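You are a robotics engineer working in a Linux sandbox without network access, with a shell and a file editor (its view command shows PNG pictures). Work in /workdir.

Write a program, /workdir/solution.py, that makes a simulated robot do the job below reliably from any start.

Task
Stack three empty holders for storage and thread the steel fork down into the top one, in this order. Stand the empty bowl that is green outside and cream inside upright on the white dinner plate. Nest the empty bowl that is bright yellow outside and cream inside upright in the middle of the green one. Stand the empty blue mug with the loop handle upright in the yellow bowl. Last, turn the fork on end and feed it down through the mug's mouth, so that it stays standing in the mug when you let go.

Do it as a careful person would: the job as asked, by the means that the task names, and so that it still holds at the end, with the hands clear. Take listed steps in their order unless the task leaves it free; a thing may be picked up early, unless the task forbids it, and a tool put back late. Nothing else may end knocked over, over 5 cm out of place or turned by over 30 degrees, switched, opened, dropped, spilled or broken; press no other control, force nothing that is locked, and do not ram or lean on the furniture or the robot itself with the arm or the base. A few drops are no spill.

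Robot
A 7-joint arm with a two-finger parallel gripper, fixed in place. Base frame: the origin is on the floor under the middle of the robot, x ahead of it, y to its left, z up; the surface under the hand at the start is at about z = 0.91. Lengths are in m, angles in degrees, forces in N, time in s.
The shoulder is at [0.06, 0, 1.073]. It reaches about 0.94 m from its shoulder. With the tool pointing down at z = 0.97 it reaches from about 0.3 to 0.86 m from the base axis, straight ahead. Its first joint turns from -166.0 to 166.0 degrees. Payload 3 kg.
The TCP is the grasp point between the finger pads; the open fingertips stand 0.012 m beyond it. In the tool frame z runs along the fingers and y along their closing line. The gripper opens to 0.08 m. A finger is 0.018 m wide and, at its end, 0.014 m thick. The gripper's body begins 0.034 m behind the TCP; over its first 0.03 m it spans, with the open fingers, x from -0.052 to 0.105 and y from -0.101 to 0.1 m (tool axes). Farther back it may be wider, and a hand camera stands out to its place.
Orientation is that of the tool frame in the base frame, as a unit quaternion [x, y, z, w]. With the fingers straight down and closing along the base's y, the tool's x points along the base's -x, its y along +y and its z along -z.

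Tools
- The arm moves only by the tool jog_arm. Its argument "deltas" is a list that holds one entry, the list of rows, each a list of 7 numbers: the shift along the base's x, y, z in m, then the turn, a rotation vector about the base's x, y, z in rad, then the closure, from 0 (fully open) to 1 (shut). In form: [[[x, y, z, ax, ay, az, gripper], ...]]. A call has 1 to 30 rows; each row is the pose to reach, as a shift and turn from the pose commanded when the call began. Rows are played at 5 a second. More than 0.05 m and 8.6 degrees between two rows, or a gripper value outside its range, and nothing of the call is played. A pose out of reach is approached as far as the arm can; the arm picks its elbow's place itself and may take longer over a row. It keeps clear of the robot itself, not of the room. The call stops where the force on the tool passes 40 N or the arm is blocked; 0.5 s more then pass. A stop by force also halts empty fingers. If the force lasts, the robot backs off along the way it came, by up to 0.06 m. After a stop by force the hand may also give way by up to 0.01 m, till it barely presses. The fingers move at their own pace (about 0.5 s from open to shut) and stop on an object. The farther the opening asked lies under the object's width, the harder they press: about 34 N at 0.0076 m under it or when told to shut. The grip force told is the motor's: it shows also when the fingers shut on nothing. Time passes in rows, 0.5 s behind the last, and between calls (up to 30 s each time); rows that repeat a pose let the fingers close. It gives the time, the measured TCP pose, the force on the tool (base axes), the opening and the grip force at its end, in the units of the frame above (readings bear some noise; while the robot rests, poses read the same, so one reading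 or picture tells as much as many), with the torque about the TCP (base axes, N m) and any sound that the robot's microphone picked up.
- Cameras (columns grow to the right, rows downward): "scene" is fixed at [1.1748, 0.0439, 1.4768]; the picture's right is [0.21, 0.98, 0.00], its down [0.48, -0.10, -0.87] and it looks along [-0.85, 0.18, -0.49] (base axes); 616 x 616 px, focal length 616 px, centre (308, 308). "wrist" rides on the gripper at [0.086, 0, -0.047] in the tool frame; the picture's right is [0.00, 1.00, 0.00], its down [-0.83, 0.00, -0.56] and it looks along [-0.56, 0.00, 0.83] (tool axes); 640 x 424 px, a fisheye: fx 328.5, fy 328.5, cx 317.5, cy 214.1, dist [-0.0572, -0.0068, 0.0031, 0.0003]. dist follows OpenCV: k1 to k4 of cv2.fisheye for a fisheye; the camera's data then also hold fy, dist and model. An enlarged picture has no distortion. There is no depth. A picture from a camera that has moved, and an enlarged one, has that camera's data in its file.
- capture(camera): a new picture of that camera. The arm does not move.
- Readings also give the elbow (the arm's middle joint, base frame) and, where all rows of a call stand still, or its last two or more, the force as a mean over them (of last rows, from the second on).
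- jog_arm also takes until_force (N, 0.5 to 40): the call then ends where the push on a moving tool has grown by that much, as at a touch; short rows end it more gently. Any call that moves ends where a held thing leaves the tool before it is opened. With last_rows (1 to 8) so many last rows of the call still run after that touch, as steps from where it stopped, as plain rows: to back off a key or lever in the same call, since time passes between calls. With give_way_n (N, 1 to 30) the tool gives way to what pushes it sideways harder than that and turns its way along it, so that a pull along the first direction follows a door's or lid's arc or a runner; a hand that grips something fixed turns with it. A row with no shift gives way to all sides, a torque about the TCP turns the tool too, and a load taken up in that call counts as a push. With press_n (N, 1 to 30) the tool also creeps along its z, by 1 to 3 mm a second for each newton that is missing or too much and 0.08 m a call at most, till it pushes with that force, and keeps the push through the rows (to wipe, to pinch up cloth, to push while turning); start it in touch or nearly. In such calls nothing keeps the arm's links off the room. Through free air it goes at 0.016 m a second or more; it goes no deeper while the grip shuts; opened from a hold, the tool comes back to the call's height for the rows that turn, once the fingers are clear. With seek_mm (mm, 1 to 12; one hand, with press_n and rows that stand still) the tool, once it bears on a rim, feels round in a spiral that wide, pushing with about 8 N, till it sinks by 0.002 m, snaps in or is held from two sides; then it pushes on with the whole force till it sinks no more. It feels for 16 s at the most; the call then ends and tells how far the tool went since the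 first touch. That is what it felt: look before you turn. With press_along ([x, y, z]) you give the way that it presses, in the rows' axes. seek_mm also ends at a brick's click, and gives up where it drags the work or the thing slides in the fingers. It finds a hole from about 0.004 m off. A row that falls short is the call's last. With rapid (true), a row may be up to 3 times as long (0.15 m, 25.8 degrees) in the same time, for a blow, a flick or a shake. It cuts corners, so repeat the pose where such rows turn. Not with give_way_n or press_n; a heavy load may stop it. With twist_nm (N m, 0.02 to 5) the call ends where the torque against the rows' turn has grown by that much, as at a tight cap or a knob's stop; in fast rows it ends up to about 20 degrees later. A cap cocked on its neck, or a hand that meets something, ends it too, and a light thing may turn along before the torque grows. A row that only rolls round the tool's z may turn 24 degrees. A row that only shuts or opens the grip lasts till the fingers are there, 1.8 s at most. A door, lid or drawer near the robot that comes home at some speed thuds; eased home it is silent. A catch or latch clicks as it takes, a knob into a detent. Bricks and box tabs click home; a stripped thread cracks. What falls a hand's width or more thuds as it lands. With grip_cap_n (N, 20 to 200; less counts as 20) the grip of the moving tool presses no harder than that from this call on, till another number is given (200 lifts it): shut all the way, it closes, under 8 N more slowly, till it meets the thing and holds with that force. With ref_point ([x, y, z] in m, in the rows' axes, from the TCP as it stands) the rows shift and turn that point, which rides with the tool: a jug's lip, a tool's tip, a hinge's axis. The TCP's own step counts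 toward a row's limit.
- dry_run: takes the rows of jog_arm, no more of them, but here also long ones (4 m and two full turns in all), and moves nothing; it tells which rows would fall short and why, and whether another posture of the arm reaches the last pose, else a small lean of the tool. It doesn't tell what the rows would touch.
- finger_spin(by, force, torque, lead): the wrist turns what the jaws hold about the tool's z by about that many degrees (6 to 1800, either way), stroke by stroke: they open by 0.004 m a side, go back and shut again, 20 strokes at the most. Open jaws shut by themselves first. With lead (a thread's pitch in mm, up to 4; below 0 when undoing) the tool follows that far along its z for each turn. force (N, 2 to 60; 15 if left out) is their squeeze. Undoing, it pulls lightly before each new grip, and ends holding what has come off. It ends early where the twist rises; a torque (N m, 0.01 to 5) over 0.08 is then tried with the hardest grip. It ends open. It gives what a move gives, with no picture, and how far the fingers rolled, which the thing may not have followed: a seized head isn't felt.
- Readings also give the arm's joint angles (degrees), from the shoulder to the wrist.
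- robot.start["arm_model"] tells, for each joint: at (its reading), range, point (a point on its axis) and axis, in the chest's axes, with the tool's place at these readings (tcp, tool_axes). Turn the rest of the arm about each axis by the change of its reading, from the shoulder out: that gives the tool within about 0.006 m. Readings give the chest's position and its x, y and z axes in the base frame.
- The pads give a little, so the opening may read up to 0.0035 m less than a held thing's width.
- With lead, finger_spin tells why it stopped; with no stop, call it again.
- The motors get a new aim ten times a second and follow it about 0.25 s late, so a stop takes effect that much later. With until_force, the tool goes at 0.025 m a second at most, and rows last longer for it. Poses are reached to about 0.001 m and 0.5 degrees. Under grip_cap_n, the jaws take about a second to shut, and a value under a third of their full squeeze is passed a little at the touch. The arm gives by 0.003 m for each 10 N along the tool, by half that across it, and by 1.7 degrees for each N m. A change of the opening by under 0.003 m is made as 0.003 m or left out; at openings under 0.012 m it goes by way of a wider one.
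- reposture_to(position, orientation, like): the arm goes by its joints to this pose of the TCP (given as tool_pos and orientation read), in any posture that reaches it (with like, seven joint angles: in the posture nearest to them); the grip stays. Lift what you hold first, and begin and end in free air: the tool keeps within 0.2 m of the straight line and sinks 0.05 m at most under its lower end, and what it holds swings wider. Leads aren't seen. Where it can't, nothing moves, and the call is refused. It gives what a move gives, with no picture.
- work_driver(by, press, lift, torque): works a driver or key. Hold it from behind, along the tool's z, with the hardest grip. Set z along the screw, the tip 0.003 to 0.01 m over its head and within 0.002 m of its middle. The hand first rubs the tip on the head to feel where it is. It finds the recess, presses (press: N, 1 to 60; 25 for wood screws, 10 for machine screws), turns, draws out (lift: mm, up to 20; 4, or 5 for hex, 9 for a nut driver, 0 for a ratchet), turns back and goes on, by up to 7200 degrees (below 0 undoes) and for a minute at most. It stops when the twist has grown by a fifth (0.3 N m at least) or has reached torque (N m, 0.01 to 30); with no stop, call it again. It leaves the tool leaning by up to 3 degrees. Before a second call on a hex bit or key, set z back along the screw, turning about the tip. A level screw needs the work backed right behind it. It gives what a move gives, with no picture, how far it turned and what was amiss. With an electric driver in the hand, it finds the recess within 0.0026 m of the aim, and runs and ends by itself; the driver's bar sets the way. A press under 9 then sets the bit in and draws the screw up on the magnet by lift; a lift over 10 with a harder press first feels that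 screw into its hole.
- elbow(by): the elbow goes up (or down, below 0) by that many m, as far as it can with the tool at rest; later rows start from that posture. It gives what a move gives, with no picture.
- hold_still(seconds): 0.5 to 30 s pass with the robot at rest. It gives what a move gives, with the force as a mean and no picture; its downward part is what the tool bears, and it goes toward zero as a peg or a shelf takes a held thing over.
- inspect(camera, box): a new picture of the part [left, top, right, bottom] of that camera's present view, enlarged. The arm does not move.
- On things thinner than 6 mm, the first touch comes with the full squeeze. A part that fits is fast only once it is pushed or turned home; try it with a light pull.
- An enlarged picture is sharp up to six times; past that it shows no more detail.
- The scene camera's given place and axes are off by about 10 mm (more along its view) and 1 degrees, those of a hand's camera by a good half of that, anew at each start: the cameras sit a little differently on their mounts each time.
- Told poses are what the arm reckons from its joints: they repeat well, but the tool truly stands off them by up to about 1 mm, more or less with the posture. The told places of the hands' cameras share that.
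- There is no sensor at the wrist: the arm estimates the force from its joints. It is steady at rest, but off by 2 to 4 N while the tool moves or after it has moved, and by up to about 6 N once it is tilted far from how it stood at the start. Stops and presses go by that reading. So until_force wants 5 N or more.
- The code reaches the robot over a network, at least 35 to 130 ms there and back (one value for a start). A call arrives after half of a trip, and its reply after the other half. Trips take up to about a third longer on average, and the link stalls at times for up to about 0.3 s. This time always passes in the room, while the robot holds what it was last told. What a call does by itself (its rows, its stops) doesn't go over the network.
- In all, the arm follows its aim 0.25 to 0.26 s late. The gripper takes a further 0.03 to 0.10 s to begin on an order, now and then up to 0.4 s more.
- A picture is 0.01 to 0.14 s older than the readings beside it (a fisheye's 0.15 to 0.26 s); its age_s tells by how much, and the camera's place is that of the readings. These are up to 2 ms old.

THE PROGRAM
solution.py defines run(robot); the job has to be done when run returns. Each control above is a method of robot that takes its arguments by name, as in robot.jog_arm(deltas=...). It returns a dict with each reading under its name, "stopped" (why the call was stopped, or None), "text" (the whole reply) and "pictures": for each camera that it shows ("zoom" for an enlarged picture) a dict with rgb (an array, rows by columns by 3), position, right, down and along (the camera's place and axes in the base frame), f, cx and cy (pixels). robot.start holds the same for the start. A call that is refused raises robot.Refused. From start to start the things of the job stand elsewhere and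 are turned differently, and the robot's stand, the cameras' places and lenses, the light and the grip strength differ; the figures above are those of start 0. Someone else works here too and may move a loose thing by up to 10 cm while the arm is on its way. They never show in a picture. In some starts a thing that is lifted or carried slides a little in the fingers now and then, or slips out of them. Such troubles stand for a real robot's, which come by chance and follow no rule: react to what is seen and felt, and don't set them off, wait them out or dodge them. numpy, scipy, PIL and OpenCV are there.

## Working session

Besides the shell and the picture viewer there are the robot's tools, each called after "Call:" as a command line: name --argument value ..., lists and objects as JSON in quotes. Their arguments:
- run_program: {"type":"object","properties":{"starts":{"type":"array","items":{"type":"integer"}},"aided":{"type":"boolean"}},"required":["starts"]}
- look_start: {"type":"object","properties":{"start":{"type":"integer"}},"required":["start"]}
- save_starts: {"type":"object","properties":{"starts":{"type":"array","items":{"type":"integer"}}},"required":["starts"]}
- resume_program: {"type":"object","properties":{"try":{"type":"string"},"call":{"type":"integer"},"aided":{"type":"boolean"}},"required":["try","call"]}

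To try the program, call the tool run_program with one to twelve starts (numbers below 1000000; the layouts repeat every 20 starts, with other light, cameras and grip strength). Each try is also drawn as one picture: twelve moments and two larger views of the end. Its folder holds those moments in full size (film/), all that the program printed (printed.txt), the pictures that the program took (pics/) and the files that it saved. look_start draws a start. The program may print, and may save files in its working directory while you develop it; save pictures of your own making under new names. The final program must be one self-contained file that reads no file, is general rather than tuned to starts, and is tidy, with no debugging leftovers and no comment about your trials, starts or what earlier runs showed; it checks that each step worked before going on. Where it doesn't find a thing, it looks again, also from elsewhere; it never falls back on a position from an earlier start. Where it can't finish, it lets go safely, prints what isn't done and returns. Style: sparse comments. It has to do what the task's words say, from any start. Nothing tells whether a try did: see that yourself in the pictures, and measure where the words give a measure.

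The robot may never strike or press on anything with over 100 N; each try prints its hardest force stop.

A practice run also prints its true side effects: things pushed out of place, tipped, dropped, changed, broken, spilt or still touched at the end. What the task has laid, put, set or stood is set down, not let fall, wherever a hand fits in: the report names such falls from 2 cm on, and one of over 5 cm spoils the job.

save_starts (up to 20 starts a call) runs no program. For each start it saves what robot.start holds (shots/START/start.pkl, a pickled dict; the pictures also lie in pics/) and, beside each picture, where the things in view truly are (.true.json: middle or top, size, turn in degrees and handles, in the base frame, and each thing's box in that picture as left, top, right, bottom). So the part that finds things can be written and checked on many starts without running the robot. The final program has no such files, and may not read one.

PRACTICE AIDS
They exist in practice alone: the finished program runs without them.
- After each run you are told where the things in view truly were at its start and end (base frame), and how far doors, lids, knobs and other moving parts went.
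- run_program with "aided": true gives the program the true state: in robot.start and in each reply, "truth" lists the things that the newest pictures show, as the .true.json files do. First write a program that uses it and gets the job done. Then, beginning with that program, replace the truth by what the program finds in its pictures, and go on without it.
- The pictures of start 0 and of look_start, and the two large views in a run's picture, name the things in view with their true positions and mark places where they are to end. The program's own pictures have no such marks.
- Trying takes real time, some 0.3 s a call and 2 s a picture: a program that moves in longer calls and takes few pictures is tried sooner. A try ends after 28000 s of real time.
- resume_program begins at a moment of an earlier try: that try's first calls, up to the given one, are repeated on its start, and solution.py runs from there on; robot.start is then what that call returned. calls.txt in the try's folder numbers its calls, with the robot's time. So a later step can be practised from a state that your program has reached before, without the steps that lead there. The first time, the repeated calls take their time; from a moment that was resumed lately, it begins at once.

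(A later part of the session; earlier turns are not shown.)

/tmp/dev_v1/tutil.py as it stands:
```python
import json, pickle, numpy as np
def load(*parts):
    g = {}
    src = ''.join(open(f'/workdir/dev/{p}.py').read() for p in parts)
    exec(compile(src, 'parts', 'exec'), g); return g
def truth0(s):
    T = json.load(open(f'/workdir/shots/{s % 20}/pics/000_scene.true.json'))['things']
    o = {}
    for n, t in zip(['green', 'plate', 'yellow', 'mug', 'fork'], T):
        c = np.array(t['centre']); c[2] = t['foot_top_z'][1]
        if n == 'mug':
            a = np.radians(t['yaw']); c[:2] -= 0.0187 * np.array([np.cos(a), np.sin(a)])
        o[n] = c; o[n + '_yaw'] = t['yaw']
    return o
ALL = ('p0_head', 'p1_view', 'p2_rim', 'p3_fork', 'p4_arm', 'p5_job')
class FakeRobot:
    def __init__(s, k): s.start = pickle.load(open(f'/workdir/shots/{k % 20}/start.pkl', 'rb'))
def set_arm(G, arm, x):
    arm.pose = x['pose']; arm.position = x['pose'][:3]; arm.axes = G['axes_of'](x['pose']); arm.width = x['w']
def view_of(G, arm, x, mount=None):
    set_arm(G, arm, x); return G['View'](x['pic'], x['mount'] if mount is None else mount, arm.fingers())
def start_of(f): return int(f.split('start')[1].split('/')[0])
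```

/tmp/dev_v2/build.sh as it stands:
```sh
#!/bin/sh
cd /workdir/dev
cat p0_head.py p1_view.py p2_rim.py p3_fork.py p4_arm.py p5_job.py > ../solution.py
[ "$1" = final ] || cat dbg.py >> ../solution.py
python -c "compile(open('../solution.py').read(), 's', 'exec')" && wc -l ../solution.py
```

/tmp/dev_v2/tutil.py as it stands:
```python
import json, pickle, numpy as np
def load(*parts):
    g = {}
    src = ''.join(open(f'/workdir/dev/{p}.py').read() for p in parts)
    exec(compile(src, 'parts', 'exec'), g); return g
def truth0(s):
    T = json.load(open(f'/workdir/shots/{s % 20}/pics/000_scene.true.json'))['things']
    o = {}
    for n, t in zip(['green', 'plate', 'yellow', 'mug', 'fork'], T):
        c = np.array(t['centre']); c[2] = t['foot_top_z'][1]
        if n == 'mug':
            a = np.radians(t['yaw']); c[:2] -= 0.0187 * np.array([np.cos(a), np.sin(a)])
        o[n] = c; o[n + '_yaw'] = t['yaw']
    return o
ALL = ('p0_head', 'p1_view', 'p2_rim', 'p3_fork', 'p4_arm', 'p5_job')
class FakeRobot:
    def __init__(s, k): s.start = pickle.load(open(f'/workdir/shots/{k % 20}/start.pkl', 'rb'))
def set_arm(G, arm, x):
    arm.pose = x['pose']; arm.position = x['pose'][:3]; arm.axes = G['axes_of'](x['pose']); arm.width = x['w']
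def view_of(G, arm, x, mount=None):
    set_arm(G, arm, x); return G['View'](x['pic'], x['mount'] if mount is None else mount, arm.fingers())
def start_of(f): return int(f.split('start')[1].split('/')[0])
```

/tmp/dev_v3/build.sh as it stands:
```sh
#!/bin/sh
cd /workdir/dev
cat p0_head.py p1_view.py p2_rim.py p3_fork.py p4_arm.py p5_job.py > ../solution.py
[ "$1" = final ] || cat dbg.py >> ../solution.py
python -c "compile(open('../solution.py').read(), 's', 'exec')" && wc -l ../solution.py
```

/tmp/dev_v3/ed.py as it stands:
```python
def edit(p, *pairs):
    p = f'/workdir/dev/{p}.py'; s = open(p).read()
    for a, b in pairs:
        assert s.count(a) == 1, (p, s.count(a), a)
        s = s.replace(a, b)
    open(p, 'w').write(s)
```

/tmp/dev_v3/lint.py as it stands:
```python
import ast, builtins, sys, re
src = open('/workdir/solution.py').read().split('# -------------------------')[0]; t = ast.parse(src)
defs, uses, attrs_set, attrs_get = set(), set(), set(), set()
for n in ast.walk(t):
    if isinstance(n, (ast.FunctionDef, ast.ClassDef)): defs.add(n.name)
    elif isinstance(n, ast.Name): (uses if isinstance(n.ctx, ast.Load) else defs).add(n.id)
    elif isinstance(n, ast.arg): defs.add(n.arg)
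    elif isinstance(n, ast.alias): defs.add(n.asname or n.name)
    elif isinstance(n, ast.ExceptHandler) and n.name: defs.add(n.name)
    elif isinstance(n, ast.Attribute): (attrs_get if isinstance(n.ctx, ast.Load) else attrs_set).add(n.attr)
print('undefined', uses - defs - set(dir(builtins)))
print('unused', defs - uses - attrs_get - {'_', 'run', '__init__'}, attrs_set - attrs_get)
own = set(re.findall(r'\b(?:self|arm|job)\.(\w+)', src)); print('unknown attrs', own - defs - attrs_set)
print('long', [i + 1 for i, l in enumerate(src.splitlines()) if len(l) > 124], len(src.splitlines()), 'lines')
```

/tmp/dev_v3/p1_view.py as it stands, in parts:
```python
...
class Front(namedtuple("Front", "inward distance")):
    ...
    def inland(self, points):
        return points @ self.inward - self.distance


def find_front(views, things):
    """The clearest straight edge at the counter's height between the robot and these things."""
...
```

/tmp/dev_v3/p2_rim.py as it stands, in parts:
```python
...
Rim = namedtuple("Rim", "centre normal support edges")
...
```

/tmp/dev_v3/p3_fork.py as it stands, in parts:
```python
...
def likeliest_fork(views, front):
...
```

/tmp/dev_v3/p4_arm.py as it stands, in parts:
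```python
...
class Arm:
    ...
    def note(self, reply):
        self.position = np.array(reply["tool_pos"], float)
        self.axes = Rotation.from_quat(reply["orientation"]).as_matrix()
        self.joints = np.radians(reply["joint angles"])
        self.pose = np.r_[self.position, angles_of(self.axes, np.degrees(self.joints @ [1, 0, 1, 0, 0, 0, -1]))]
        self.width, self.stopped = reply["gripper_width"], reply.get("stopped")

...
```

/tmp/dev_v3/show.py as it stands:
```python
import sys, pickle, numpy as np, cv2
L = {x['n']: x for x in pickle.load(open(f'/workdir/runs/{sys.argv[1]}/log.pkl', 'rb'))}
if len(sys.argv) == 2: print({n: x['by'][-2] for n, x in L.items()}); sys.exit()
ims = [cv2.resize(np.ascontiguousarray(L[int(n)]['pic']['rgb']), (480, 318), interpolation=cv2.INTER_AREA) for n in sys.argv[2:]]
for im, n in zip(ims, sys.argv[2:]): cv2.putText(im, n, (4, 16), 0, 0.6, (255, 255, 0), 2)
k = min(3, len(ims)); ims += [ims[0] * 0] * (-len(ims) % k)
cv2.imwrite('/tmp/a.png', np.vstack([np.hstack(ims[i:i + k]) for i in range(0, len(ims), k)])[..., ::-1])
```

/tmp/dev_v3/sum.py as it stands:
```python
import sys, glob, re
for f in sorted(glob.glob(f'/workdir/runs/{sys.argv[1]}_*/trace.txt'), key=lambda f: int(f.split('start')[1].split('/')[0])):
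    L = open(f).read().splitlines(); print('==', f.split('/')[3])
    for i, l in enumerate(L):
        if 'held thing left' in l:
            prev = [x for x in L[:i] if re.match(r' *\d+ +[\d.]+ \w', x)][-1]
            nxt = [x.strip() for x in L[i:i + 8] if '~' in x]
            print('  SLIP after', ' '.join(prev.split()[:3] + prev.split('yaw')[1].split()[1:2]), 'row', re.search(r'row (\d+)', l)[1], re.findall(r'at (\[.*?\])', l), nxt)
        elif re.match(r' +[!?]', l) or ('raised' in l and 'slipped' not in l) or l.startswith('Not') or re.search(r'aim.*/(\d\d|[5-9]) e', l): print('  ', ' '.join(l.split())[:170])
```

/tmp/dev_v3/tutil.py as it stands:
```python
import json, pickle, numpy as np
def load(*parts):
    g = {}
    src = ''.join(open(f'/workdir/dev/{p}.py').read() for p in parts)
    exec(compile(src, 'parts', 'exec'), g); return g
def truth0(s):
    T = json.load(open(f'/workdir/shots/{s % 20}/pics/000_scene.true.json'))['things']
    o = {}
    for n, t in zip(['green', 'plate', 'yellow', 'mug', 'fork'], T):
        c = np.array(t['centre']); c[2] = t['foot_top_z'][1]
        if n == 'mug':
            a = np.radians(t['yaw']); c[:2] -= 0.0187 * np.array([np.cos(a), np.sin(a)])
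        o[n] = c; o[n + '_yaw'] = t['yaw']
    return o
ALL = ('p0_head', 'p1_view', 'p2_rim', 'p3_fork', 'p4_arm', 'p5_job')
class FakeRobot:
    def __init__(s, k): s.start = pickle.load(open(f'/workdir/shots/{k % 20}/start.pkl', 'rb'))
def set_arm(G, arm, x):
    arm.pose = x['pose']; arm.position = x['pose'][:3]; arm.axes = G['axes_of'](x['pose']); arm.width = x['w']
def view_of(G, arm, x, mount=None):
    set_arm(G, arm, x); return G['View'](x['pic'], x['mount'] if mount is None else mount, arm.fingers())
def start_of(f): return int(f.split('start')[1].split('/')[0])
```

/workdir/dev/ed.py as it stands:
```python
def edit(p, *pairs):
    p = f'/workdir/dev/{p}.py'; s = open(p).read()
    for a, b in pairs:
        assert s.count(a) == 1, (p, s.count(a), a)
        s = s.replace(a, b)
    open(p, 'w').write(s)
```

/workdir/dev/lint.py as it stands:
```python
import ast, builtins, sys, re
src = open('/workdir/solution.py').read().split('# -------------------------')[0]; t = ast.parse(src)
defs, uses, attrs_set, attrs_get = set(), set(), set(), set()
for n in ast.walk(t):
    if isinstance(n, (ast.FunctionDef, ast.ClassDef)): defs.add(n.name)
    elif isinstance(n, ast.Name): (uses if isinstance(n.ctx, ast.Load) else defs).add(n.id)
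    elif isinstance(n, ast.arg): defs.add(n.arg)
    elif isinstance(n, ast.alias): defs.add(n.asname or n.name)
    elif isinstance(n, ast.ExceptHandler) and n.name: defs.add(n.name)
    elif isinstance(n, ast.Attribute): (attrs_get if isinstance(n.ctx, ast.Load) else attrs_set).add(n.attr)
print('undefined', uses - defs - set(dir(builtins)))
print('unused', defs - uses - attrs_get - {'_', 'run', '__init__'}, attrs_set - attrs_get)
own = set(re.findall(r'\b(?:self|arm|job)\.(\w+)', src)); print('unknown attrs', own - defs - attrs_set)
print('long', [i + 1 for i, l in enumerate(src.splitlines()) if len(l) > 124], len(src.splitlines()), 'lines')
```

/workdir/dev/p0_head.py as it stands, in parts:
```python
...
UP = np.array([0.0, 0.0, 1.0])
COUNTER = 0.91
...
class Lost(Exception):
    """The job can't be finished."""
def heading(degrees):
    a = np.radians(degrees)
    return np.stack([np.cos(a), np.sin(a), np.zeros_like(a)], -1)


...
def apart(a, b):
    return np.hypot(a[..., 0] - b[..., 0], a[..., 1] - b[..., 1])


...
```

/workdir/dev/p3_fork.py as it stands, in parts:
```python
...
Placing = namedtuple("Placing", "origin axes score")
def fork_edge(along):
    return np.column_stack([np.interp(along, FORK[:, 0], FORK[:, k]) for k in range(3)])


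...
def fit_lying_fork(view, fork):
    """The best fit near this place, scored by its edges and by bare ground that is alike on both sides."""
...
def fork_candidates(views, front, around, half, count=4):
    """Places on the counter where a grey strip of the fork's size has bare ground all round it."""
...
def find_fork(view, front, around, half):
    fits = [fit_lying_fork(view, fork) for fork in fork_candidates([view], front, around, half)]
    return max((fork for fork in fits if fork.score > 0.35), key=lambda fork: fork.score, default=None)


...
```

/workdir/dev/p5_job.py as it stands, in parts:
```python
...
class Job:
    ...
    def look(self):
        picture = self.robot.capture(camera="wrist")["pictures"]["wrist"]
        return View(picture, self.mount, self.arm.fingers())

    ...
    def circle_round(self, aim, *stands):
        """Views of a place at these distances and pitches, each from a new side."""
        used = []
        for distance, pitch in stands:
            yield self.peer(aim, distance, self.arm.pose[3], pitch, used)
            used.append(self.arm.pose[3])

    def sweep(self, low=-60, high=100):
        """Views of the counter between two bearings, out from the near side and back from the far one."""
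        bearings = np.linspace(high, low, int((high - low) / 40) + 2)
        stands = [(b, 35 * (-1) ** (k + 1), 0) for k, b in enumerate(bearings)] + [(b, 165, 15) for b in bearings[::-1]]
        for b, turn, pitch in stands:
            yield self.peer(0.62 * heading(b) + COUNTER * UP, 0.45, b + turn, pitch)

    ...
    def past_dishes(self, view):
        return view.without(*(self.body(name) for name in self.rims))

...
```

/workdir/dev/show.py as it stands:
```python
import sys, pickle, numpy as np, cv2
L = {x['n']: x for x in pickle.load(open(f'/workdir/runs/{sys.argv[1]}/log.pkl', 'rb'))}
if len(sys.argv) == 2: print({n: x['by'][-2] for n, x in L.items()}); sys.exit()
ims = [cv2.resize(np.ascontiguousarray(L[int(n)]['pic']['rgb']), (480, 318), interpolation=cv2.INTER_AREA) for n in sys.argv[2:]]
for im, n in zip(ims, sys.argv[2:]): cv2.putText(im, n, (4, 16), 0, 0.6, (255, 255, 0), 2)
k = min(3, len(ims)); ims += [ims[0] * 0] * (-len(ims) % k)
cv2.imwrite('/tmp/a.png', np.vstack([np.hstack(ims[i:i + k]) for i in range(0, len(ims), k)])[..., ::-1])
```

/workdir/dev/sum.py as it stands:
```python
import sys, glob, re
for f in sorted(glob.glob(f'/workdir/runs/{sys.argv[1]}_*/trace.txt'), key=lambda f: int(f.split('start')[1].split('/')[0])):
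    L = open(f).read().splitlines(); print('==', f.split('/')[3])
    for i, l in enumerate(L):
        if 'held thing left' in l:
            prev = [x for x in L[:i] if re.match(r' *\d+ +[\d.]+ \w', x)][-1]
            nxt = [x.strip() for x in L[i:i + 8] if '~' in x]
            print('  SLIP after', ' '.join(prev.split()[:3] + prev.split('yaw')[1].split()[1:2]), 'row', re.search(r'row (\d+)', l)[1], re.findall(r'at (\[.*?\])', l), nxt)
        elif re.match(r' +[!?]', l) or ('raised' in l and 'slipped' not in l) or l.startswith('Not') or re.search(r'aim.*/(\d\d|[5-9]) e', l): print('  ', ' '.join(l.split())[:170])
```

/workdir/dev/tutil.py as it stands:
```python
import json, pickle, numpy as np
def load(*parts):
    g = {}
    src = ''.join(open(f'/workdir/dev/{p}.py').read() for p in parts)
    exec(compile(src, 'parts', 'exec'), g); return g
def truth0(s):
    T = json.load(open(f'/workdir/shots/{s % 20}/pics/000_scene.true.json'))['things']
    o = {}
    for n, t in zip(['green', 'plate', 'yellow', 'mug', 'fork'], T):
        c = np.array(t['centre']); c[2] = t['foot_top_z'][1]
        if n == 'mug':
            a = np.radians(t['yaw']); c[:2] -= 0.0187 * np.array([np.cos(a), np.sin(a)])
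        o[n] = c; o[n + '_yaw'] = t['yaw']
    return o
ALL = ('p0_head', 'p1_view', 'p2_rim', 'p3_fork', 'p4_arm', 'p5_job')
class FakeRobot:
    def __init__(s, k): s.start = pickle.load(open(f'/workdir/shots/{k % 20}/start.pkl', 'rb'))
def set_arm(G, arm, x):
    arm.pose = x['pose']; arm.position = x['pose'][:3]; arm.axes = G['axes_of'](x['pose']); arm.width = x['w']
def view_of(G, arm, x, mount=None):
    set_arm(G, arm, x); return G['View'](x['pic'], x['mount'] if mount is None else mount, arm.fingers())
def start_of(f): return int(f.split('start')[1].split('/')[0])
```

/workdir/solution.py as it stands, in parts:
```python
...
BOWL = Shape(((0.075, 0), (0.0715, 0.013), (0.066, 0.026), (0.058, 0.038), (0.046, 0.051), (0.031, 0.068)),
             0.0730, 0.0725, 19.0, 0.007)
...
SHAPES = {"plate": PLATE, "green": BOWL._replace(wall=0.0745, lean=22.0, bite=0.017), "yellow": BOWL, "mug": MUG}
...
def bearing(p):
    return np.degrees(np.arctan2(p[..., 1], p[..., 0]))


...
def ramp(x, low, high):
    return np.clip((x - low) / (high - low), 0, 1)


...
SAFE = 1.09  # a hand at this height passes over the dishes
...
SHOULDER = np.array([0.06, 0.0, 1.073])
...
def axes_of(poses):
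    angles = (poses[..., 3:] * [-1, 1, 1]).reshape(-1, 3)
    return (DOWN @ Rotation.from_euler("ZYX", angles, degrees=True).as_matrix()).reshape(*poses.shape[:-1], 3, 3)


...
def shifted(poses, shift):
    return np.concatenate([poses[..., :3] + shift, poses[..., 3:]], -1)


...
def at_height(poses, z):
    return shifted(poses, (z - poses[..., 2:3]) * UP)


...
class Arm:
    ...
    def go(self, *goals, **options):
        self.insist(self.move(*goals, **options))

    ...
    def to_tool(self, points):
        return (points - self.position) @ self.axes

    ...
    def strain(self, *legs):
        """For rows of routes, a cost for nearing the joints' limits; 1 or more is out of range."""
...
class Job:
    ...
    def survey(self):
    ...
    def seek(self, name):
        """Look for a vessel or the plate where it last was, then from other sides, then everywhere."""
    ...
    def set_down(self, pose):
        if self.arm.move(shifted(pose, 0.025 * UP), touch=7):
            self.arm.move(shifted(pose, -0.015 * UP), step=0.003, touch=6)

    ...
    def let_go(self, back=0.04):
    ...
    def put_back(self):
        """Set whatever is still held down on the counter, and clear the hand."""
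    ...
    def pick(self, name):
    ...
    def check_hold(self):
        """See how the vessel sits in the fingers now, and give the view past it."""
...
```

Call:
run_program --starts '[4]' --aided true

```text
start 4: the program ran to its end; ended at 205 s after 94 calls; force stops 0; side effects: none; picture: runs/027_start4/film.png
truly, at the start (base frame, m): cereal bowl middle [0.39, 0.546, 0.944], turned -132.0 degrees; dinner plate middle [0.493, 0.288, 0.922], turned -45.0 degrees; cereal bowl middle [0.622, 0.079, 0.944], turned 137.0 degrees; mug middle [0.205, 0.427, 0.957], turned 91.0 degrees; fork middle [0.059, 0.607, 0.921], turned -107.0 degrees
truly, at the end (base frame, m): cereal bowl middle [0.497, 0.291, 0.95], turned -158.0 degrees; dinner plate middle [0.493, 0.288, 0.922], turned -45.0 degrees; cereal bowl middle [0.495, 0.291, 0.975], turned 126.0 degrees; mug middle [0.497, 0.303, 1.001], turned 87.0 degrees; fork middle [0.499, 0.314, 1.042], turned -100.0 degrees
truly, parts that move: top worktop unit drawer slides from 0 (shut) to 475 (open) mm: 0 at the start, 0 to 0 on the way, 0 at the end

cpu 26
```

```bash
cd /workdir && head -12 runs/027_start4/trace.txt | cut -c1-200; python dev/show.py 027_start4 19 22 24
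```

```text
 13   31.1 survey  w 0.08 yaw 165  plate sup 1.00 tilt 0/0 e [1. 0. 1.] | green sup 0.98 tilt 0/0 e [1. 0. 0.] | yellow sup 0.68 tilt 0/0 e [ 1. -0.  0.] | mug sup 1.00 tilt 0/0 e [1. 2. 1.] h 1 | for
 15   50.5 check False w 0.08 yaw 180  green sup 1.00 tilt 0/0 e [ 1. -1.  0.] |
 22   65.0 pick  w 0.0111 yaw 155  green sup 0.72 tilt 0/2 e [ 0. -4. -4.] |
      route [6 6 6 8 8 8 8 8]
 24   71.2 check_hold  w 0.0109 yaw 156  green sup 0.00 tilt 0/3 e [-2. -3. -4.] |
 24   71.2 aim  w 0.0109 yaw 156  green sup 0.00 tilt 0/3 e [-2. -3. -4.] | plate sup 0.75 tilt 0/0 e [ 2. -1.  1.] |
 27   77.5 check_hold  w 0.0108 yaw 157  green sup 0.00 tilt 1/3 e [-2. -4. -3.] |
 32   84.7 check True w 0.0198 yaw 150  green sup 1.00 tilt 0/0 e [ 1. -1.  0.] |
 34   88.2 check False w 0.0198 yaw 165  yellow sup 1.00 tilt 0/0 e [ 1. -1.  0.] |
 41  100.7 pick  w 0.004 yaw 159  yellow sup 1.00 tilt 0/1 e [2. 0. 0.] |
      route [ 6  6  9 12 12 12 12]
 43  106.3 check_hold  w 0.0032 yaw 131  yellow sup 0.00 tilt 2/2 e [2. 1. 0.] |
```

View /tmp/a.png

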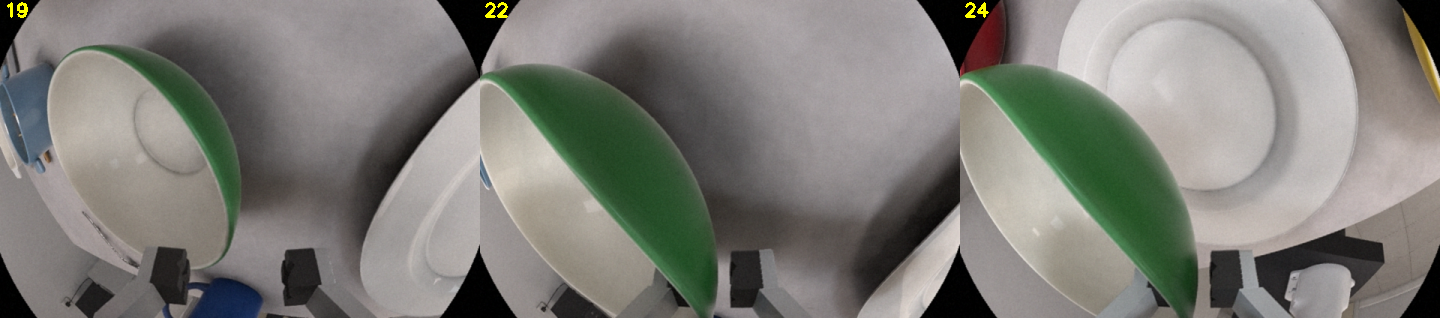

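```bash
cd /workdir && cat > dev/t31.py <<'EOF'
import sys, glob, time; sys.path.insert(0, 'dev')
from tutil import *
G = load(*ALL); globals().update(G)
for f in [f'runs/{a}/log.pkl' for a in sys.argv[1:]]:
    s = start_of(f); L = pickle.load(open(f, 'rb')); j = Job(FakeRobot(s)); mount = L[-1]['mount']; T = truth0(s)
    S = [x for x in L if 'sweep' in x['by'] and 'seek' not in x['by'] and 'seek_fork' not in x['by'] and 'guesses' not in x['by']]
    R = L[len(S)]['rims']; j.rims = {k: Rim(c, n, 0, None) for k, (c, n) in R.items()}; j.handle = L[len(S)]['handle']
    V = [j.past_dishes(view_of(G, j.arm, x, mount)) for x in S]
    front = find_front(V, np.array([c for c, n in R.values()]))
    show = lambda cs: [(round(float(c.score), 2), round(float(apart(c.origin, T['fork'])) * 1000)) for c in cs]
    print(show(fork_candidates(V, front, 0.3 * front.inward, 0.72, count=25)))
    print(show(fork_candidates(V, front, T['fork'], 0.1, count=3)))
    k = Placing(np.r_[T['fork'][:2], COUNTER], Rotation.from_euler('z', T['fork_yaw'], degrees=True).as_matrix(), 0)
    for v in V: print(round(np.linalg.norm(v.position - k.origin), 2), show(fork_candidates([v], front, T['fork'], 0.1, count=2)), round(fit_lying_fork(v, k).score, 2))
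EOF
python dev/t31.py 025_start42
```

```text
[(0.47, 689), (0.45, 433), (0.45, 276), (0.43, 1088), (0.42, 409), (0.42, 663), (0.38, 216), (0.38, 518), (0.38, 773), (0.37, 684), (0.36, 679), (0.35, 290), (0.35, 828), (0.35, 9), (0.33, 170), (0.32, 1207), (0.31, 763), (0.3, 227), (0.29, 943), (0.27, 1052), (0.25, 632), (0.25, 981), (0.24, 414), (0.24, 970), (0.22, 298)]
[(0.35, 13)]
0.62 [] 0.11
0.6 [(0.74, 13), (0.27, 63)] 0.4
0.62 [(0.3, 52)] -0.05
0.97 [(0.36, 43)] -0.42
1.0 [] 0.0
0.88 [(0.33, 68), (0.24, 28)] -0.35
0.65 [(0.51, 13), (0.29, 40)] 0.04
0.59 [(0.27, 18)] -0.02
```

```bash
cd /workdir && python - <<'EOF'
import sys, glob; sys.path.insert(0, 'dev')
from tutil import *
for f in sorted(glob.glob('runs/02[67]_*/log.pkl')):
    L = pickle.load(open(f, 'rb'))
    print(f[5:-8], 'j3', [int(np.degrees(x['joints'][2])) for x in L][:34])
    print(f[5:-8], 'j1', [int(np.degrees(x['joints'][0])) for x in L][:34])
EOF
grep -n "elbow\|reposture" dev/*.py | head
```

```text
026_start14 j3 [24, -6, -13, -23, -1, 20, 12, 10, 10, 10, -3, -2, 0, 0, 0, 0, -2, -1, 3, 2, 1, 6, 7, 7, 6, 15, 16, 11, 11, 10, 8, -11, -10, -10]
026_start14 j1 [65, 48, 30, 33, 49, 66, 50, 44, 43, 55, 76, 76, 61, 49, 48, 60, 70, 70, 55, 62, 62, 53, 52, 51, 58, 40, 38, 54, 49, 49, 56, 70, 69, 61]
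026_start24 j3 [25, -6, -13, -23, 0, 22, 10, 7, 0, 7, 6, 6, 6, 4, 5, 2, 0, 0, 0, -2, -1, -1, -1, 0, -4, -3, -2, -1, 0, 1, 0, 4, 2, 4]
026_start24 j1 [70, 51, 32, 34, 51, 70, 49, 42, 47, 54, 50, 50, 57, 65, 65, 58, 45, 44, 58, 50, 49, 58, 58, 58, 59, 60, 59, 56, 50, 49, 56, 66, 69, 56]
026_start3 j3 [0, -30, -35, -56, -32, -10, -19, -22, -22, -14, -15, -13, -14, -6, -5, -13, -13, -12, -13, -20, -18, -17, -16, -18, -16, -11, -11, -18, -16, -17, -16, -20, -20, -23]
026_start3 j1 [41, 25, 3, 15, 30, 46, 34, 29, 28, 31, 34, 34, 23, 24, 23, 22, 33, 33, 20, 35, 35, 20, 9, 10, 20, 20, 19, 21, 22, 23, 25, 23, 23, 24]
026_start37 j3 [16, -12, -17, -26, -6, 14, 3, 4, 3, 1, 1, 2, 0, 0, 2, 3, 0, 1, 3, 7, 5, 7, -4, -7, -11, -11, -10, -10, -19, -17, -15, -14, -16, -16]
026_start37 j1 [72, 57, 40, 41, 55, 70, 58, 47, 47, 61, 53, 52, 65, 70, 70, 60, 50, 48, 59, 66, 69, 54, 54, 55, 71, 59, 57, 70, 83, 83, 72, 63, 65, 73]
026_start4 j3 [28, -5, -11, -21, 2, 25, 13, 10, 4, 10, 11, 12, 17, 13, 14, 19, 9, 10, 11, 9, 7, 8, 6, 7, 6, 15, 15, 13, 14, 15, 14, 24, 24, 25]
026_start4 j1 [65, 47, 25, 28, 46, 65, 46, 38, 43, 51, 47, 47, 53, 43, 41, 50, 69, 70, 61, 47, 48, 61, 54, 53, 60, 59, 59, 61, 51, 50, 59, 36, 34, 45]
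026_start42 j3 [2, -34, -32, -54, -65, -60, -47, -20, -40, -40, -39, -48, -50, -47, -51, -48, -45, -49, -57, -52, -51, -49, -46, -39, -32, -31, -33, -33, -28, -32, -41, -39, -36, -69]
026_start42 j1 [110, 101, 82, 76, 110, 96, 108, 115, 89, 81, 80, 100, 98, 96, 102, 90, 88, 91, 108, 105, 90, 108, 110, 84, 90, 89, 83, 90, 86, 83, 102, 101, 79, 121]
027_start4 j3 [28, -5, -11, -21, 2, 25, 13, 10, 4, 5, -6, -6, 8, -5, 0, 0, 0, 10, 10, 8, 27, 21, 23, 24, 0, 0, 4, 38, 24, 23, 25, -5, 6]
027_start4 j1 [65, 47, 25, 28, 46, 65, 46, 38, 43, 44, 28, 29, 26, 15, 20, 20, 19, 32, 31, 27, 42, 45, 45, 45, 30, 29, 30, 67, 72, 72, 70, 36, 35]
dev/p4_arm.py:73:        self.limits[3, 0] = 30  # the elbow is straight well before its stop
```

```bash
cd /workdir/dev && python - <<'EOF'
from ed import edit
edit('p3_fork',
('''def likely_forks(views, front):
    """The three likeliest places for the fork, the best first."""
''', '''def likeliest_fork(views, front):
'''),
('''    return sorted(fork_candidates(views, front, 0.3 * front.inward, 0.72, count=10), key=worth, reverse=True)[:3]''',
 '''    return max(fork_candidates(views, front, 0.3 * front.inward, 0.72, count=10), key=worth, default=None)'''),
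('''FLANK = np.vstack([[(-0.112, 0.004, 0.002)], fork_edge(np.linspace(-0.0975, 0.0975, 20)) + [0, 0.012, 0], [(0.112, 0.006, 0.02)]])''',
 '''FLANK = np.vstack([(-0.112, 0.004, 0.002), fork_edge(np.linspace(-0.097, 0.097, 20)) + [0, 0.012, 0], (0.112, 0.006, 0.02)])'''))
edit('p4_arm',
('''    def grip(self, closure):''', '''    def raise_elbow(self):
        """Bring an elbow that has drifted to the side back up."""
        if abs(np.degrees(self.joints[2])) > 35:
            with suppress(self.robot.Refused):
                self.note(self.robot.elbow(by=0.2))

    def grip(self, closure):'''))
edit('p5_job',
('next(iter(likely_forks(bare, self.front)), None)', 'likeliest_fork(bare, self.front)'),
('''argmin()])
        return self.look()''', '''argmin()])
        arm.raise_elbow()
        return self.look()'''),
('''        def guesses():
            if self.fork is not None:
                yield self.fork
            yield from likely_forks([self.past_dishes(view) for view in self.sweep()], self.front)

        for guess in guesses():
            place = np.r_[guess.origin[:2], COUNTER]
            for view in self.circle_round(place, (0.3, 20), (0.33, 20), (0.36, 20)):
                if fork := find_fork(self.past_dishes(view), self.front, place, 0.2):
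                    self.fork = fork
                    return
        raise Lost("the fork can't be found on the counter")
''', '''        """Look for the fork where it last was, then all over the counter from close by."""
        places = [radius * heading(b) + COUNTER * UP for b in range(110, -70, -20) for radius in (0.52, 0.74)]
        guesses = [(place, 1) for place in places if self.front.inland(place) > 0]
        guesses += [(place, 2) for place, _ in guesses[::-1]]
        if self.fork is not None:
            guesses.insert(0, (np.r_[self.fork.origin[:2], COUNTER], 3))
        for place, looks in guesses:
            for view in self.circle_round(place, *[(0.3, 20), (0.33, 20), (0.36, 20)][:looks]):
                if fork := find_fork(self.past_dishes(view), self.front, place, 0.2):
                    self.fork = fork
                    return
        raise Lost("the fork can't be found on the counter")
'''))
EOF
cd .. && sh dev/build.sh && python dev/lint.py
```

```text
1389 ../solution.py
undefined set()
unused set() set()
unknown attrs {'__dict__', 'inward'}
long [] 1283 lines
```

Call:
run_program --starts '[42,37,3,14,24]' --aided true

```text
start 42: the program ran to its end; ended at 309 s after 147 calls; force stops 0; side effects: none; picture: runs/028_start42/film.png
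truly, at the start (base frame, m): cereal bowl middle [0.36, 0.632, 0.944], turned -133.0 degrees; dinner plate middle [0.457, 0.304, 0.922], turned -43.0 degrees; cereal bowl middle [0.627, 0.097, 0.944], turned 4.0 degrees; mug middle [0.18, 0.545, 0.957], turned 133.0 degrees; fork middle [0.173, 0.774, 0.921], turned -32.0 degrees
truly, at the end (base frame, m): cereal bowl middle [0.453, 0.305, 0.95], turned -161.0 degrees; dinner plate middle [0.457, 0.304, 0.922], turned -43.0 degrees; cereal bowl middle [0.453, 0.304, 0.975], turned -2.0 degrees; mug middle [0.447, 0.315, 1.002], turned 123.0 degrees; fork middle [0.436, 0.317, 1.041], turned -40.0 degrees
truly, parts that move: top worktop unit drawer slides from 0 (shut) to 475 (open) mm: 0 at the start, 0 to 0 on the way, 0 at the end; left pan cupboard door turns from 0 (shut) to 108 (open) degrees: 0 at the start, 0 to 0 on the way, 0 at the end
Trying again: the load slipped out of the fingers; Trying again: the load slipped out of the fingers
cpu 41

start 37: the program ran to its end; ended at 201 s after 94 calls; force stops 0; side effects: none; picture: runs/028_start37/film.png
truly, at the start (base frame, m): cereal bowl middle [0.39, 0.615, 0.944], turned 132.0 degrees; dinner plate middle [0.564, 0.359, 0.922], turned -45.0 degrees; cereal bowl middle [0.73, 0.195, 0.944], turned -129.0 degrees; mug middle [0.244, 0.5, 0.957], turned -180.0 degrees; fork middle [0.176, 0.595, 0.921], turned 54.0 degrees
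truly, at the end (base frame, m): cereal bowl middle [0.565, 0.361, 0.95], turned 62.0 degrees; dinner plate middle [0.564, 0.359, 0.922], turned -45.0 degrees; cereal bowl middle [0.566, 0.36, 0.975], turned -127.0 degrees; mug middle [0.553, 0.36, 1.001], turned 177.0 degrees; fork middle [0.549, 0.375, 1.041], turned -33.0 degrees

cpu 29

start 3: the program ran to its end; ended at 234 s after 110 calls; force stops 0; side effects: none; picture: runs/028_start3/film.png
truly, at the start (base frame, m): cereal bowl middle [0.661, 0.168, 0.944], turned 21.0 degrees; dinner plate middle [0.552, -0.095, 0.922], turned -90.0 degrees; cereal bowl middle [0.502, -0.359, 0.944], turned -23.0 degrees; mug middle [0.452, 0.135, 0.957], turned 45.0 degrees; fork middle [0.437, 0.369, 0.921], turned -114.0 degrees
truly, at the end (base frame, m): cereal bowl middle [0.555, -0.09, 0.95], turned 17.0 degrees; dinner plate middle [0.552, -0.095, 0.922], turned -90.0 degrees; cereal bowl middle [0.556, -0.087, 0.975], turned 12.0 degrees; mug middle [0.564, -0.077, 1.001], turned 49.0 degrees; fork middle [0.564, -0.067, 1.042], turned -117.0 degrees
Trying again: the load slipped out of the fingers
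cpu 35

start 14: the program ran to its end; ended at 363 s after 179 calls; force stops 0; side effects: none; picture: runs/028_start14/film.png
truly, at the start (base frame, m): cereal bowl middle [0.375, 0.587, 0.944], turned -45.0 degrees; dinner plate middle [0.515, 0.4, 0.922], turned -48.0 degrees; cereal bowl middle [0.617, 0.135, 0.944], turned 85.0 degrees; mug middle [0.257, 0.467, 0.957], turned -10.0 degrees; fork middle [0.134, 0.694, 0.921], turned -99.0 degrees
truly, at the end (base frame, m): cereal bowl middle [0.518, 0.402, 0.95], turned -67.0 degrees; dinner plate middle [0.515, 0.4, 0.922], turned -48.0 degrees; cereal bowl middle [0.516, 0.401, 0.975], turned 108.0 degrees; mug middle [0.526, 0.398, 1.001], turned -14.0 degrees; fork middle [0.54, 0.404, 1.041], turned 178.0 degrees
Trying again: the yellow bowl is no longer where it was; Trying again: the arm fell short
cpu 40

start 24: the program ran to its end; ended at 208 s after 95 calls; force stops 0; side effects: none; picture: runs/028_start24/film.png
truly, at the start (base frame, m): cereal bowl middle [0.39, 0.546, 0.944], turned -132.0 degrees; dinner plate middle [0.493, 0.288, 0.922], turned -45.0 degrees; cereal bowl middle [0.622, 0.079, 0.944], turned 137.0 degrees; mug middle [0.205, 0.427, 0.957], turned 91.0 degrees; fork middle [0.059, 0.607, 0.921], turned -107.0 degrees
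truly, at the end (base frame, m): cereal bowl middle [0.495, 0.291, 0.95], turned -160.0 degrees; dinner plate middle [0.493, 0.288, 0.922], turned -45.0 degrees; cereal bowl middle [0.493, 0.289, 0.975], turned 125.0 degrees; mug middle [0.492, 0.301, 1.002], turned 92.0 degrees; fork middle [0.504, 0.309, 1.042], turned -108.0 degrees
truly, parts that move: top worktop unit drawer slides from 0 (shut) to 475 (open) mm: 0 at the start, 0 to 0 on the way, 0 at the end

cpu 31
```

```bash
cd /workdir && python dev/sum.py 028; grep -h -E "pick  |check_hold" runs/028_*/trace.txt | grep green | cut -c1-110; sed -n '/fork_stands/,$p' runs/028_start14/trace.txt | cut -c1-200 | head -50; python - <<'EOF'
import sys, glob; sys.path.insert(0, 'dev')
from tutil import *
for f in sorted(glob.glob('runs/028_*42/log.pkl')):
    L = pickle.load(open(f, 'rb'))
    print(f[5:-8], 'j3', [int(np.degrees(x['joints'][2])) for x in L][:34])
EOF
grep -c elbow runs/028_*/calls.txt; head -1 runs/028_start42/trace.txt | cut -c1-300
```

```text
== 028_start3
  SLIP after 42 105.2 pick yellow row 11 ['[0.4674, -0.2882, 1.0586]'] ['~ yellow moved [ 0.011  0.038 -0.001] tilt 0']
== 028_start14
   24 73.9 aim w 0.0098 yaw 140 green sup 0.00 tilt 2/5 e [-4. -3. -6.] | plate sup 0.73 tilt 0/0 e [-1. -2. 1.] |
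   38 97.7 pick raised Trouble('the yellow bowl is no longer where it was')
   70 153.8 aim w 0.0048 yaw 147 mug sup 0.00 tilt 2/8 e [ 6. -4. -0.] h 7 | yellow sup 1.00 tilt 0/0 e [-0. -0. 0.] |
  SLIP after 103 222.5 pick_fork fork row 5 ['[0.1333, 0.6903, 0.968]'] []
  SLIP after 116 244.8 pick_fork fork row 5 ['[0.134, 0.6902, 0.9686]'] ['~ fork moved [ 0.002 -0.004  0.   ] tilt 0']
   ? call 153 short at [ 0.119 0.67 1.126 104.516 22.08 0.317] goal [ 0.18 0.649 1.09 -41. 30. 0. ] joints [ 86. 52. 5. 28. -11. 121. -19.] row 12 (row 12: the arm is stretc
   153 310.8 pick_fork raised Blocked('the arm fell short')
   ? call 154 short at [ 0.118 0.669 1.126 104.457 22.204 0.144] goal [ 0.115 0.685 1.163 104.516 22.08 0.317] joints [ 86. 52. 4. 28. -11. 121. -19.] row 1 (row 1: the arm 
== 028_start24
== 028_start37
== 028_start42
  SLIP after 106 236.3 check_fork fork row 11 ['[0.273, 0.5575, 1.1685]'] ['~ fork moved [ 0.087 -0.071 -0.183] tilt 0']
  SLIP after 120 260.5 check_fork fork row 10 ['[0.2127, 0.6085, 1.1024]'] []
 22   68.4 pick  w 0.0106 yaw 139  green sup 0.84 tilt 0/3 e [-4. -3. -4.] |
 24   73.9 check_hold  w 0.0098 yaw 140  green sup 0.00 tilt 2/5 e [-4. -3. -6.] |
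 27   80.1 check_hold  w 0.0098 yaw 140  green sup 0.00 tilt 1/4 e [-3. -2. -4.] |
 22   68.7 pick  w 0.0108 yaw 155  green sup 0.71 tilt 0/3 e [-2. -3. -4.] |
 24   74.9 check_hold  w 0.0108 yaw 156  green sup 0.00 tilt 0/3 e [-3. -3. -4.] |
 27   81.2 check_hold  w 0.0106 yaw 156  green sup 0.00 tilt 2/5 e [-2. -3. -3.] |
 23   68.5 pick  w 0.0118 yaw 139  green sup 0.79 tilt 0/2 e [-1. -5. -2.] |
 25   74.8 check_hold  w 0.0111 yaw 156  green sup 0.00 tilt 2/4 e [-3. -5. -1.] |
 28   81.1 check_hold  w 0.0109 yaw 156  green sup 0.00 tilt 2/2 e [-1. -4. -1.] |
 22   63.0 pick  w 0.0117 yaw 170  green sup 0.64 tilt 0/2 e [ 1. -2. -4.] |
 24   68.9 check_hold  w 0.0117 yaw 123  green sup 0.00 tilt 2/2 e [-2. -3. -2.] |
 27   75.2 check_hold  w 0.0114 yaw 123  green sup 0.00 tilt 2/2 e [-2. -2. -2.] |
 28   82.6 pick  w 0.0106 yaw 155  green sup 0.73 tilt 0/3 e [ 3. -2. -4.] |
 30   89.8 check_hold  w 0.0106 yaw 157  green sup 0.00 tilt 0/3 e [ 2. -3. -5.] |
 33   96.0 check_hold  w 0.0106 yaw 157  green sup 0.00 tilt 0/4 e [ 3. -3. -7.] |
 79  166.3 fork_stands False w 0.0197 yaw 150  mug sup 1.00 tilt 9/6 e [ 5. -1.  6.] h -2 | yellow sup 0.89 tilt 0/0 e [-0. -1.  0.] |
 81  172.0 seek_fork  w 0.0197 yaw 102  fork sc 0.61 e [-5.  2. -0.] yaw 0 tilt 0/0 |
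      cost 33.31 extra 1.06
 81  172.0 plan_fork ([1.0, 30.0, 0.0, -0.058], 33.31) w 0.0197 yaw 102 
 81  172.0 plan_fork ([-1.0, 0.0, 0.0, 0.0], 0.09) w 0.0197 yaw 102 
 88  190.2 pick_fork  w 0.0059 yaw 182  fork sc 0.66 hold [-0. -0. 14.] ang -179.7 e [-3. -4. -0.] yaw 0 tilt 0/0 |
      route [4 4 4 4 4 4 4 4 4 4 4 4]
 94  205.1 put_back  w 0.0198 yaw 61 
 94  205.1 fork_stands False w 0.0198 yaw 61  mug sup 1.00 tilt 9/6 e [ 5. -1.  6.] h -2 | yellow sup 0.89 tilt 0/0 e [-0. -1.  0.] |
      ~ fork moved [ 0.004 -0.007  0.   ] tilt 0
 96  207.3 seek_fork  w 0.0198 yaw 58  fork sc 0.61 e [-3.  1. -0.] yaw -1 tilt 0/0 |
      cost 2.22 extra 0.00
 96  207.3 plan_fork ([1.0, 30.0, 0.0, -0.058], 2.22) w 0.0198 yaw 58 
 96  207.3 plan_fork ([-1.0, 15.0, 0.0, 0.0], 0.0) w 0.0198 yaw 58 
103  222.5 pick_fork  w 0.0064 yaw 61  fork sc 0.60 hold [-4.  0. 15.] ang -164.8 e [-5.  4. -0.] yaw -0 tilt 0/0 |
      route [4]
      ! call 104 stop stopped in row 5: the held thing left the tool; the commanded pose is now the measured one at [0.1333, 0.6903, 0.968] F [-0.6, -0.6, -1.9] w 0.0
107  228.2 put_back  w 0.02 yaw 60 
107  228.2 fork_stands False w 0.02 yaw 60  mug sup 1.00 tilt 9/6 e [ 5. -1.  6.] h -2 | yellow sup 0.89 tilt 0/0 e [-0. -1.  0.] |
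109  229.8 seek_fork  w 0.02 yaw 58  fork sc 0.63 e [-4.  2. -0.] yaw 0 tilt 0/0 |
      cost 2.28 extra 0.00
109  229.8 plan_fork ([1.0, 30.0, 0.0, -0.058], 2.28) w 0.02 yaw 58 
109  229.8 plan_fork ([-1.0, 15.0, 0.0, 0.0], 0.0) w 0.02 yaw 58 
116  244.8 pick_fork  w 0.0062 yaw 59  fork sc 0.61 hold [-4. -0. 15.] ang -164.9 e [-5.  3. -0.] yaw 1 tilt 0/0 |
      route [4]
      ! call 117 stop stopped in row 5: the held thing left the tool; the commanded pose is now the measured one at [0.134, 0.6902, 0.9686] F [1.5, -0.8, -2.4] w 0.0
120  250.4 put_back  w 0.02 yaw 60 
120  250.4 fork_stands False w 0.02 yaw 60  mug sup 1.00 tilt 9/6 e [ 5. -1.  6.] h -2 | yellow sup 0.89 tilt 0/0 e [-0. -1.  0.] |
      ~ fork moved [ 0.002 -0.004  0.   ] tilt 0
122  252.0 seek_fork  w 0.02 yaw 58  fork sc 0.62 e [-2.  2. -0.] yaw -1 tilt 0/0 |
      cost 24.58 extra 0.00
122  252.0 plan_fork ([1.0, 25.0, 0.0, -0.064], 24.58) w 0.02 yaw 58 
122  252.0 plan_fork ([-1.0, 15.0, 0.0, 0.0], 0.0) w 0.02 yaw 58 
129  267.2 pick_fork  w 0.0062 yaw 61  fork sc 0.58 hold [-4.  0. 16.] ang -165.0 e [-5.  3. -0.] yaw 0 tilt 0/0 |
      route [4]
135  277.5 put_back  w 0.0203 yaw 60 
135  277.5 fork_stands False w 0.0203 yaw 60  mug sup 1.00 tilt 9/6 e [ 5. -1.  6.] h -2 | yellow sup 0.89 tilt 0/0 e [-0. -1.  0.] |
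      ~ fork moved [-0.004  0.002  0.   ] tilt 0
137  279.4 seek_fork  w 0.0203 yaw 58  fork sc 0.67 e [-3.  2. -0.] yaw -0 tilt 0/0 |
      cost 24.04 extra 0.00
137  279.4 plan_fork ([1.0, 25.0, 0.0, -0.064], 24.04) w 0.0203 yaw 58 
137  279.4 plan_fork ([-1.0, 15.0, 0.0, 0.0], 0.0) w 0.0203 yaw 58 
144  294.4 pick_fork  w 0.0062 yaw 60  fork sc 0.58 hold [-4. -0. 15.] ang -165.2 e [-6.  3. -0.] yaw -1 tilt 0/0 |
      route [4]
150  304.6 put_back  w 0.0203 yaw 60 
150  304.6 fork_stands False w 0.0203 yaw 60  mug sup 1.00 tilt 9/6 e [ 5. -1.  6.] h -2 | yellow sup 0.89 tilt 0/0 e [-0. -1.  0.] |
152  306.6 seek_fork  w 0.0203 yaw 58  fork sc 0.63 e [-2.  1. -0.] yaw -1 tilt 0/0 |
      cost 1.90 extra 0.00
152  306.6 plan_fork ([1.0, 30.0, 0.0, -0.058], 1.9) w 0.0203 yaw 58 
      ? call 153 short at [  0.119   0.67    1.126 104.516  22.08    0.317] goal [  0.18    0.649   1.09  -41.     30.      0.   ] joints [ 86.  52.   5.  28. -11. 121. -19.] row 12 (row 12: the arm i
028_start42 j3 [2, -35, -34, -37, -51, -33, -15, 3, -14, -13, -14, -11, -26, -30, -7, -25, -31, -15, -15, -16, 8, 10, 2, 23, 20, 21, 21, 3, 3, 7, 24, 28, 28, 26]
runs/028_start14/calls.txt:0
runs/028_start24/calls.txt:1
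runs/028_start3/calls.txt:1
runs/028_start37/calls.txt:0
runs/028_start42/calls.txt:3
 19   39.9 survey  w 0.0799 yaw 165  plate sup 1.00 tilt 0/0 e [1. 1. 1.] | green sup 1.00 tilt 0/0 e [ 1. -2.  0.] | yellow sup 0.78 tilt 0/0 e [1. 1. 0.] | mug sup 1.00 tilt 0/0 e [-1. -0.  1.] h 3 | fork sc 0.76 e [-3. -5. -0.] yaw 0 tilt 0/0 |
```

```bash
cd /workdir/dev && python - <<'EOF'
from ed import edit
edit('p4_arm',
('''def raised(poses, z=SAFE):
    """The poses lifted to at least this height, and drawn in as far as the arm's length needs."""
    poses, along = at_height(poses, np.maximum(poses[..., 2:3], z)), axes_of(poses)[..., 2]
    for _ in range(4):
        wrist = poses[..., :3] - 0.207 * along - SHOULDER
        span = np.hypot(np.linalg.norm(np.cross(wrist, along), axis=-1) - 0.088, (wrist * along).sum(-1))
        poses = shifted(poses, -np.maximum(span - 0.695, 0)[..., None] * heading(bearing(poses)))
    return poses
''', '''def stretch(poses):
    """How far the wrist lies beyond the arm's easy reach."""
    along = axes_of(poses)[..., 2]
    wrist = poses[..., :3] - 0.207 * along - SHOULDER
    span = np.hypot(np.linalg.norm(np.cross(wrist, along), axis=-1) - 0.088, (wrist * along).sum(-1))
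    return np.maximum(span - 0.695, 0)


def drawn_in(poses, allowed=0.0):
    for _ in range(3):
        poses = shifted(poses, -np.maximum(stretch(poses) - allowed, 0)[..., None] * heading(bearing(poses)))
    return poses


def raised(poses, z=SAFE):
    return drawn_in(at_height(poses, np.maximum(poses[..., 2:3], z)))
'''),
('''    a, b = (shifted(pose, axes_of(pose) @ point) for pose in (a, b))
''', '''    allowed = np.maximum(stretch(a), stretch(b))
    a, b = (shifted(pose, axes_of(pose) @ point) for pose in (a, b))
'''),
('''    return shifted(poses, -axes_of(poses) @ point)


class Arm''', '''    return drawn_in(shifted(poses, -axes_of(poses) @ point), allowed)


class Arm'''))
edit('p5_job',
('''        poses = raised(at_height(poses, (heights - 0.015 * np.abs(rows - rows[:, None])).max(1)[:, None]), COUNTER)''',
 '''        poses = drawn_in(at_height(poses, (heights - 0.015 * np.abs(rows - rows[:, None])).max(1)[:, None]))'''),
('''                 + arm.strain(raised(later), later) + apart(poses, arm.pose)
''', '''                 + ramp(np.abs(later[:, 3] - bearing(later) - 45), 100, 150) + 50 * stretch(shifted(later, 0.07 * UP))
                 + apart(poses, arm.pose)'''),
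('''apart(poses, arm.pose)                 + ramp(''', '''apart(poses, arm.pose) + ramp('''))
EOF
cd .. && sh dev/build.sh && python dev/lint.py && cat dev/build.sh && cat > dev/e8.py <<'EOF'


def _work(j):
    j.survey(); arm = j.arm
    configs = [(0.0725, 19, 0.007), (0.0745, 22, 0.017), (0.0735, 20, 0.012), (0.0760, 26, 0.017)]
    for k in range(24):
        wall, lean, bite = configs[k % 4]; SHAPES['green'] = BOWL._replace(wall=wall, lean=lean, bite=bite)
        try:
            j.seek('green'); j.homes.pop('green', None); j.pick('green')
            c0 = arm.to_tool(np.array(_T['green']['centre'])); w0 = arm.width; t0 = _T['green']['tilt']; p = arm.pose
            up = shifted(p, 0.045 * UP)
            arm.go(up, shifted(up, 0.012 * heading(p[3])), shifted(up, -0.012 * heading(p[3])), up, step=0.004)
            j.check_hold(); c1 = arm.to_tool(np.array(_T['green']['centre']))
            print(f'X {k % 4} w {w0} {arm.width} tilt {t0} {_T["green"]["tilt"]} slide {np.round((c1 - c0) * 1000)}')
            j.set_down(p); j.let_go()
        except Trouble as e:
            print(f'X {k % 4} {e}'); j.put_back()
Job.work = _work
EOF
cat dev/e8.py >> solution.py
```

```text
1398 ../solution.py
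undefined set()
unused set() set()
unknown attrs {'inward', '__dict__'}
long [] 1292 lines
#!/bin/sh
cd /workdir/dev
cat p0_head.py p1_view.py p2_rim.py p3_fork.py p4_arm.py p5_job.py > ../solution.py
[ "$1" = final ] || cat dbg.py >> ../solution.py
python -c "compile(open('../solution.py').read(), 's', 'exec')" && wc -l ../solution.py
```

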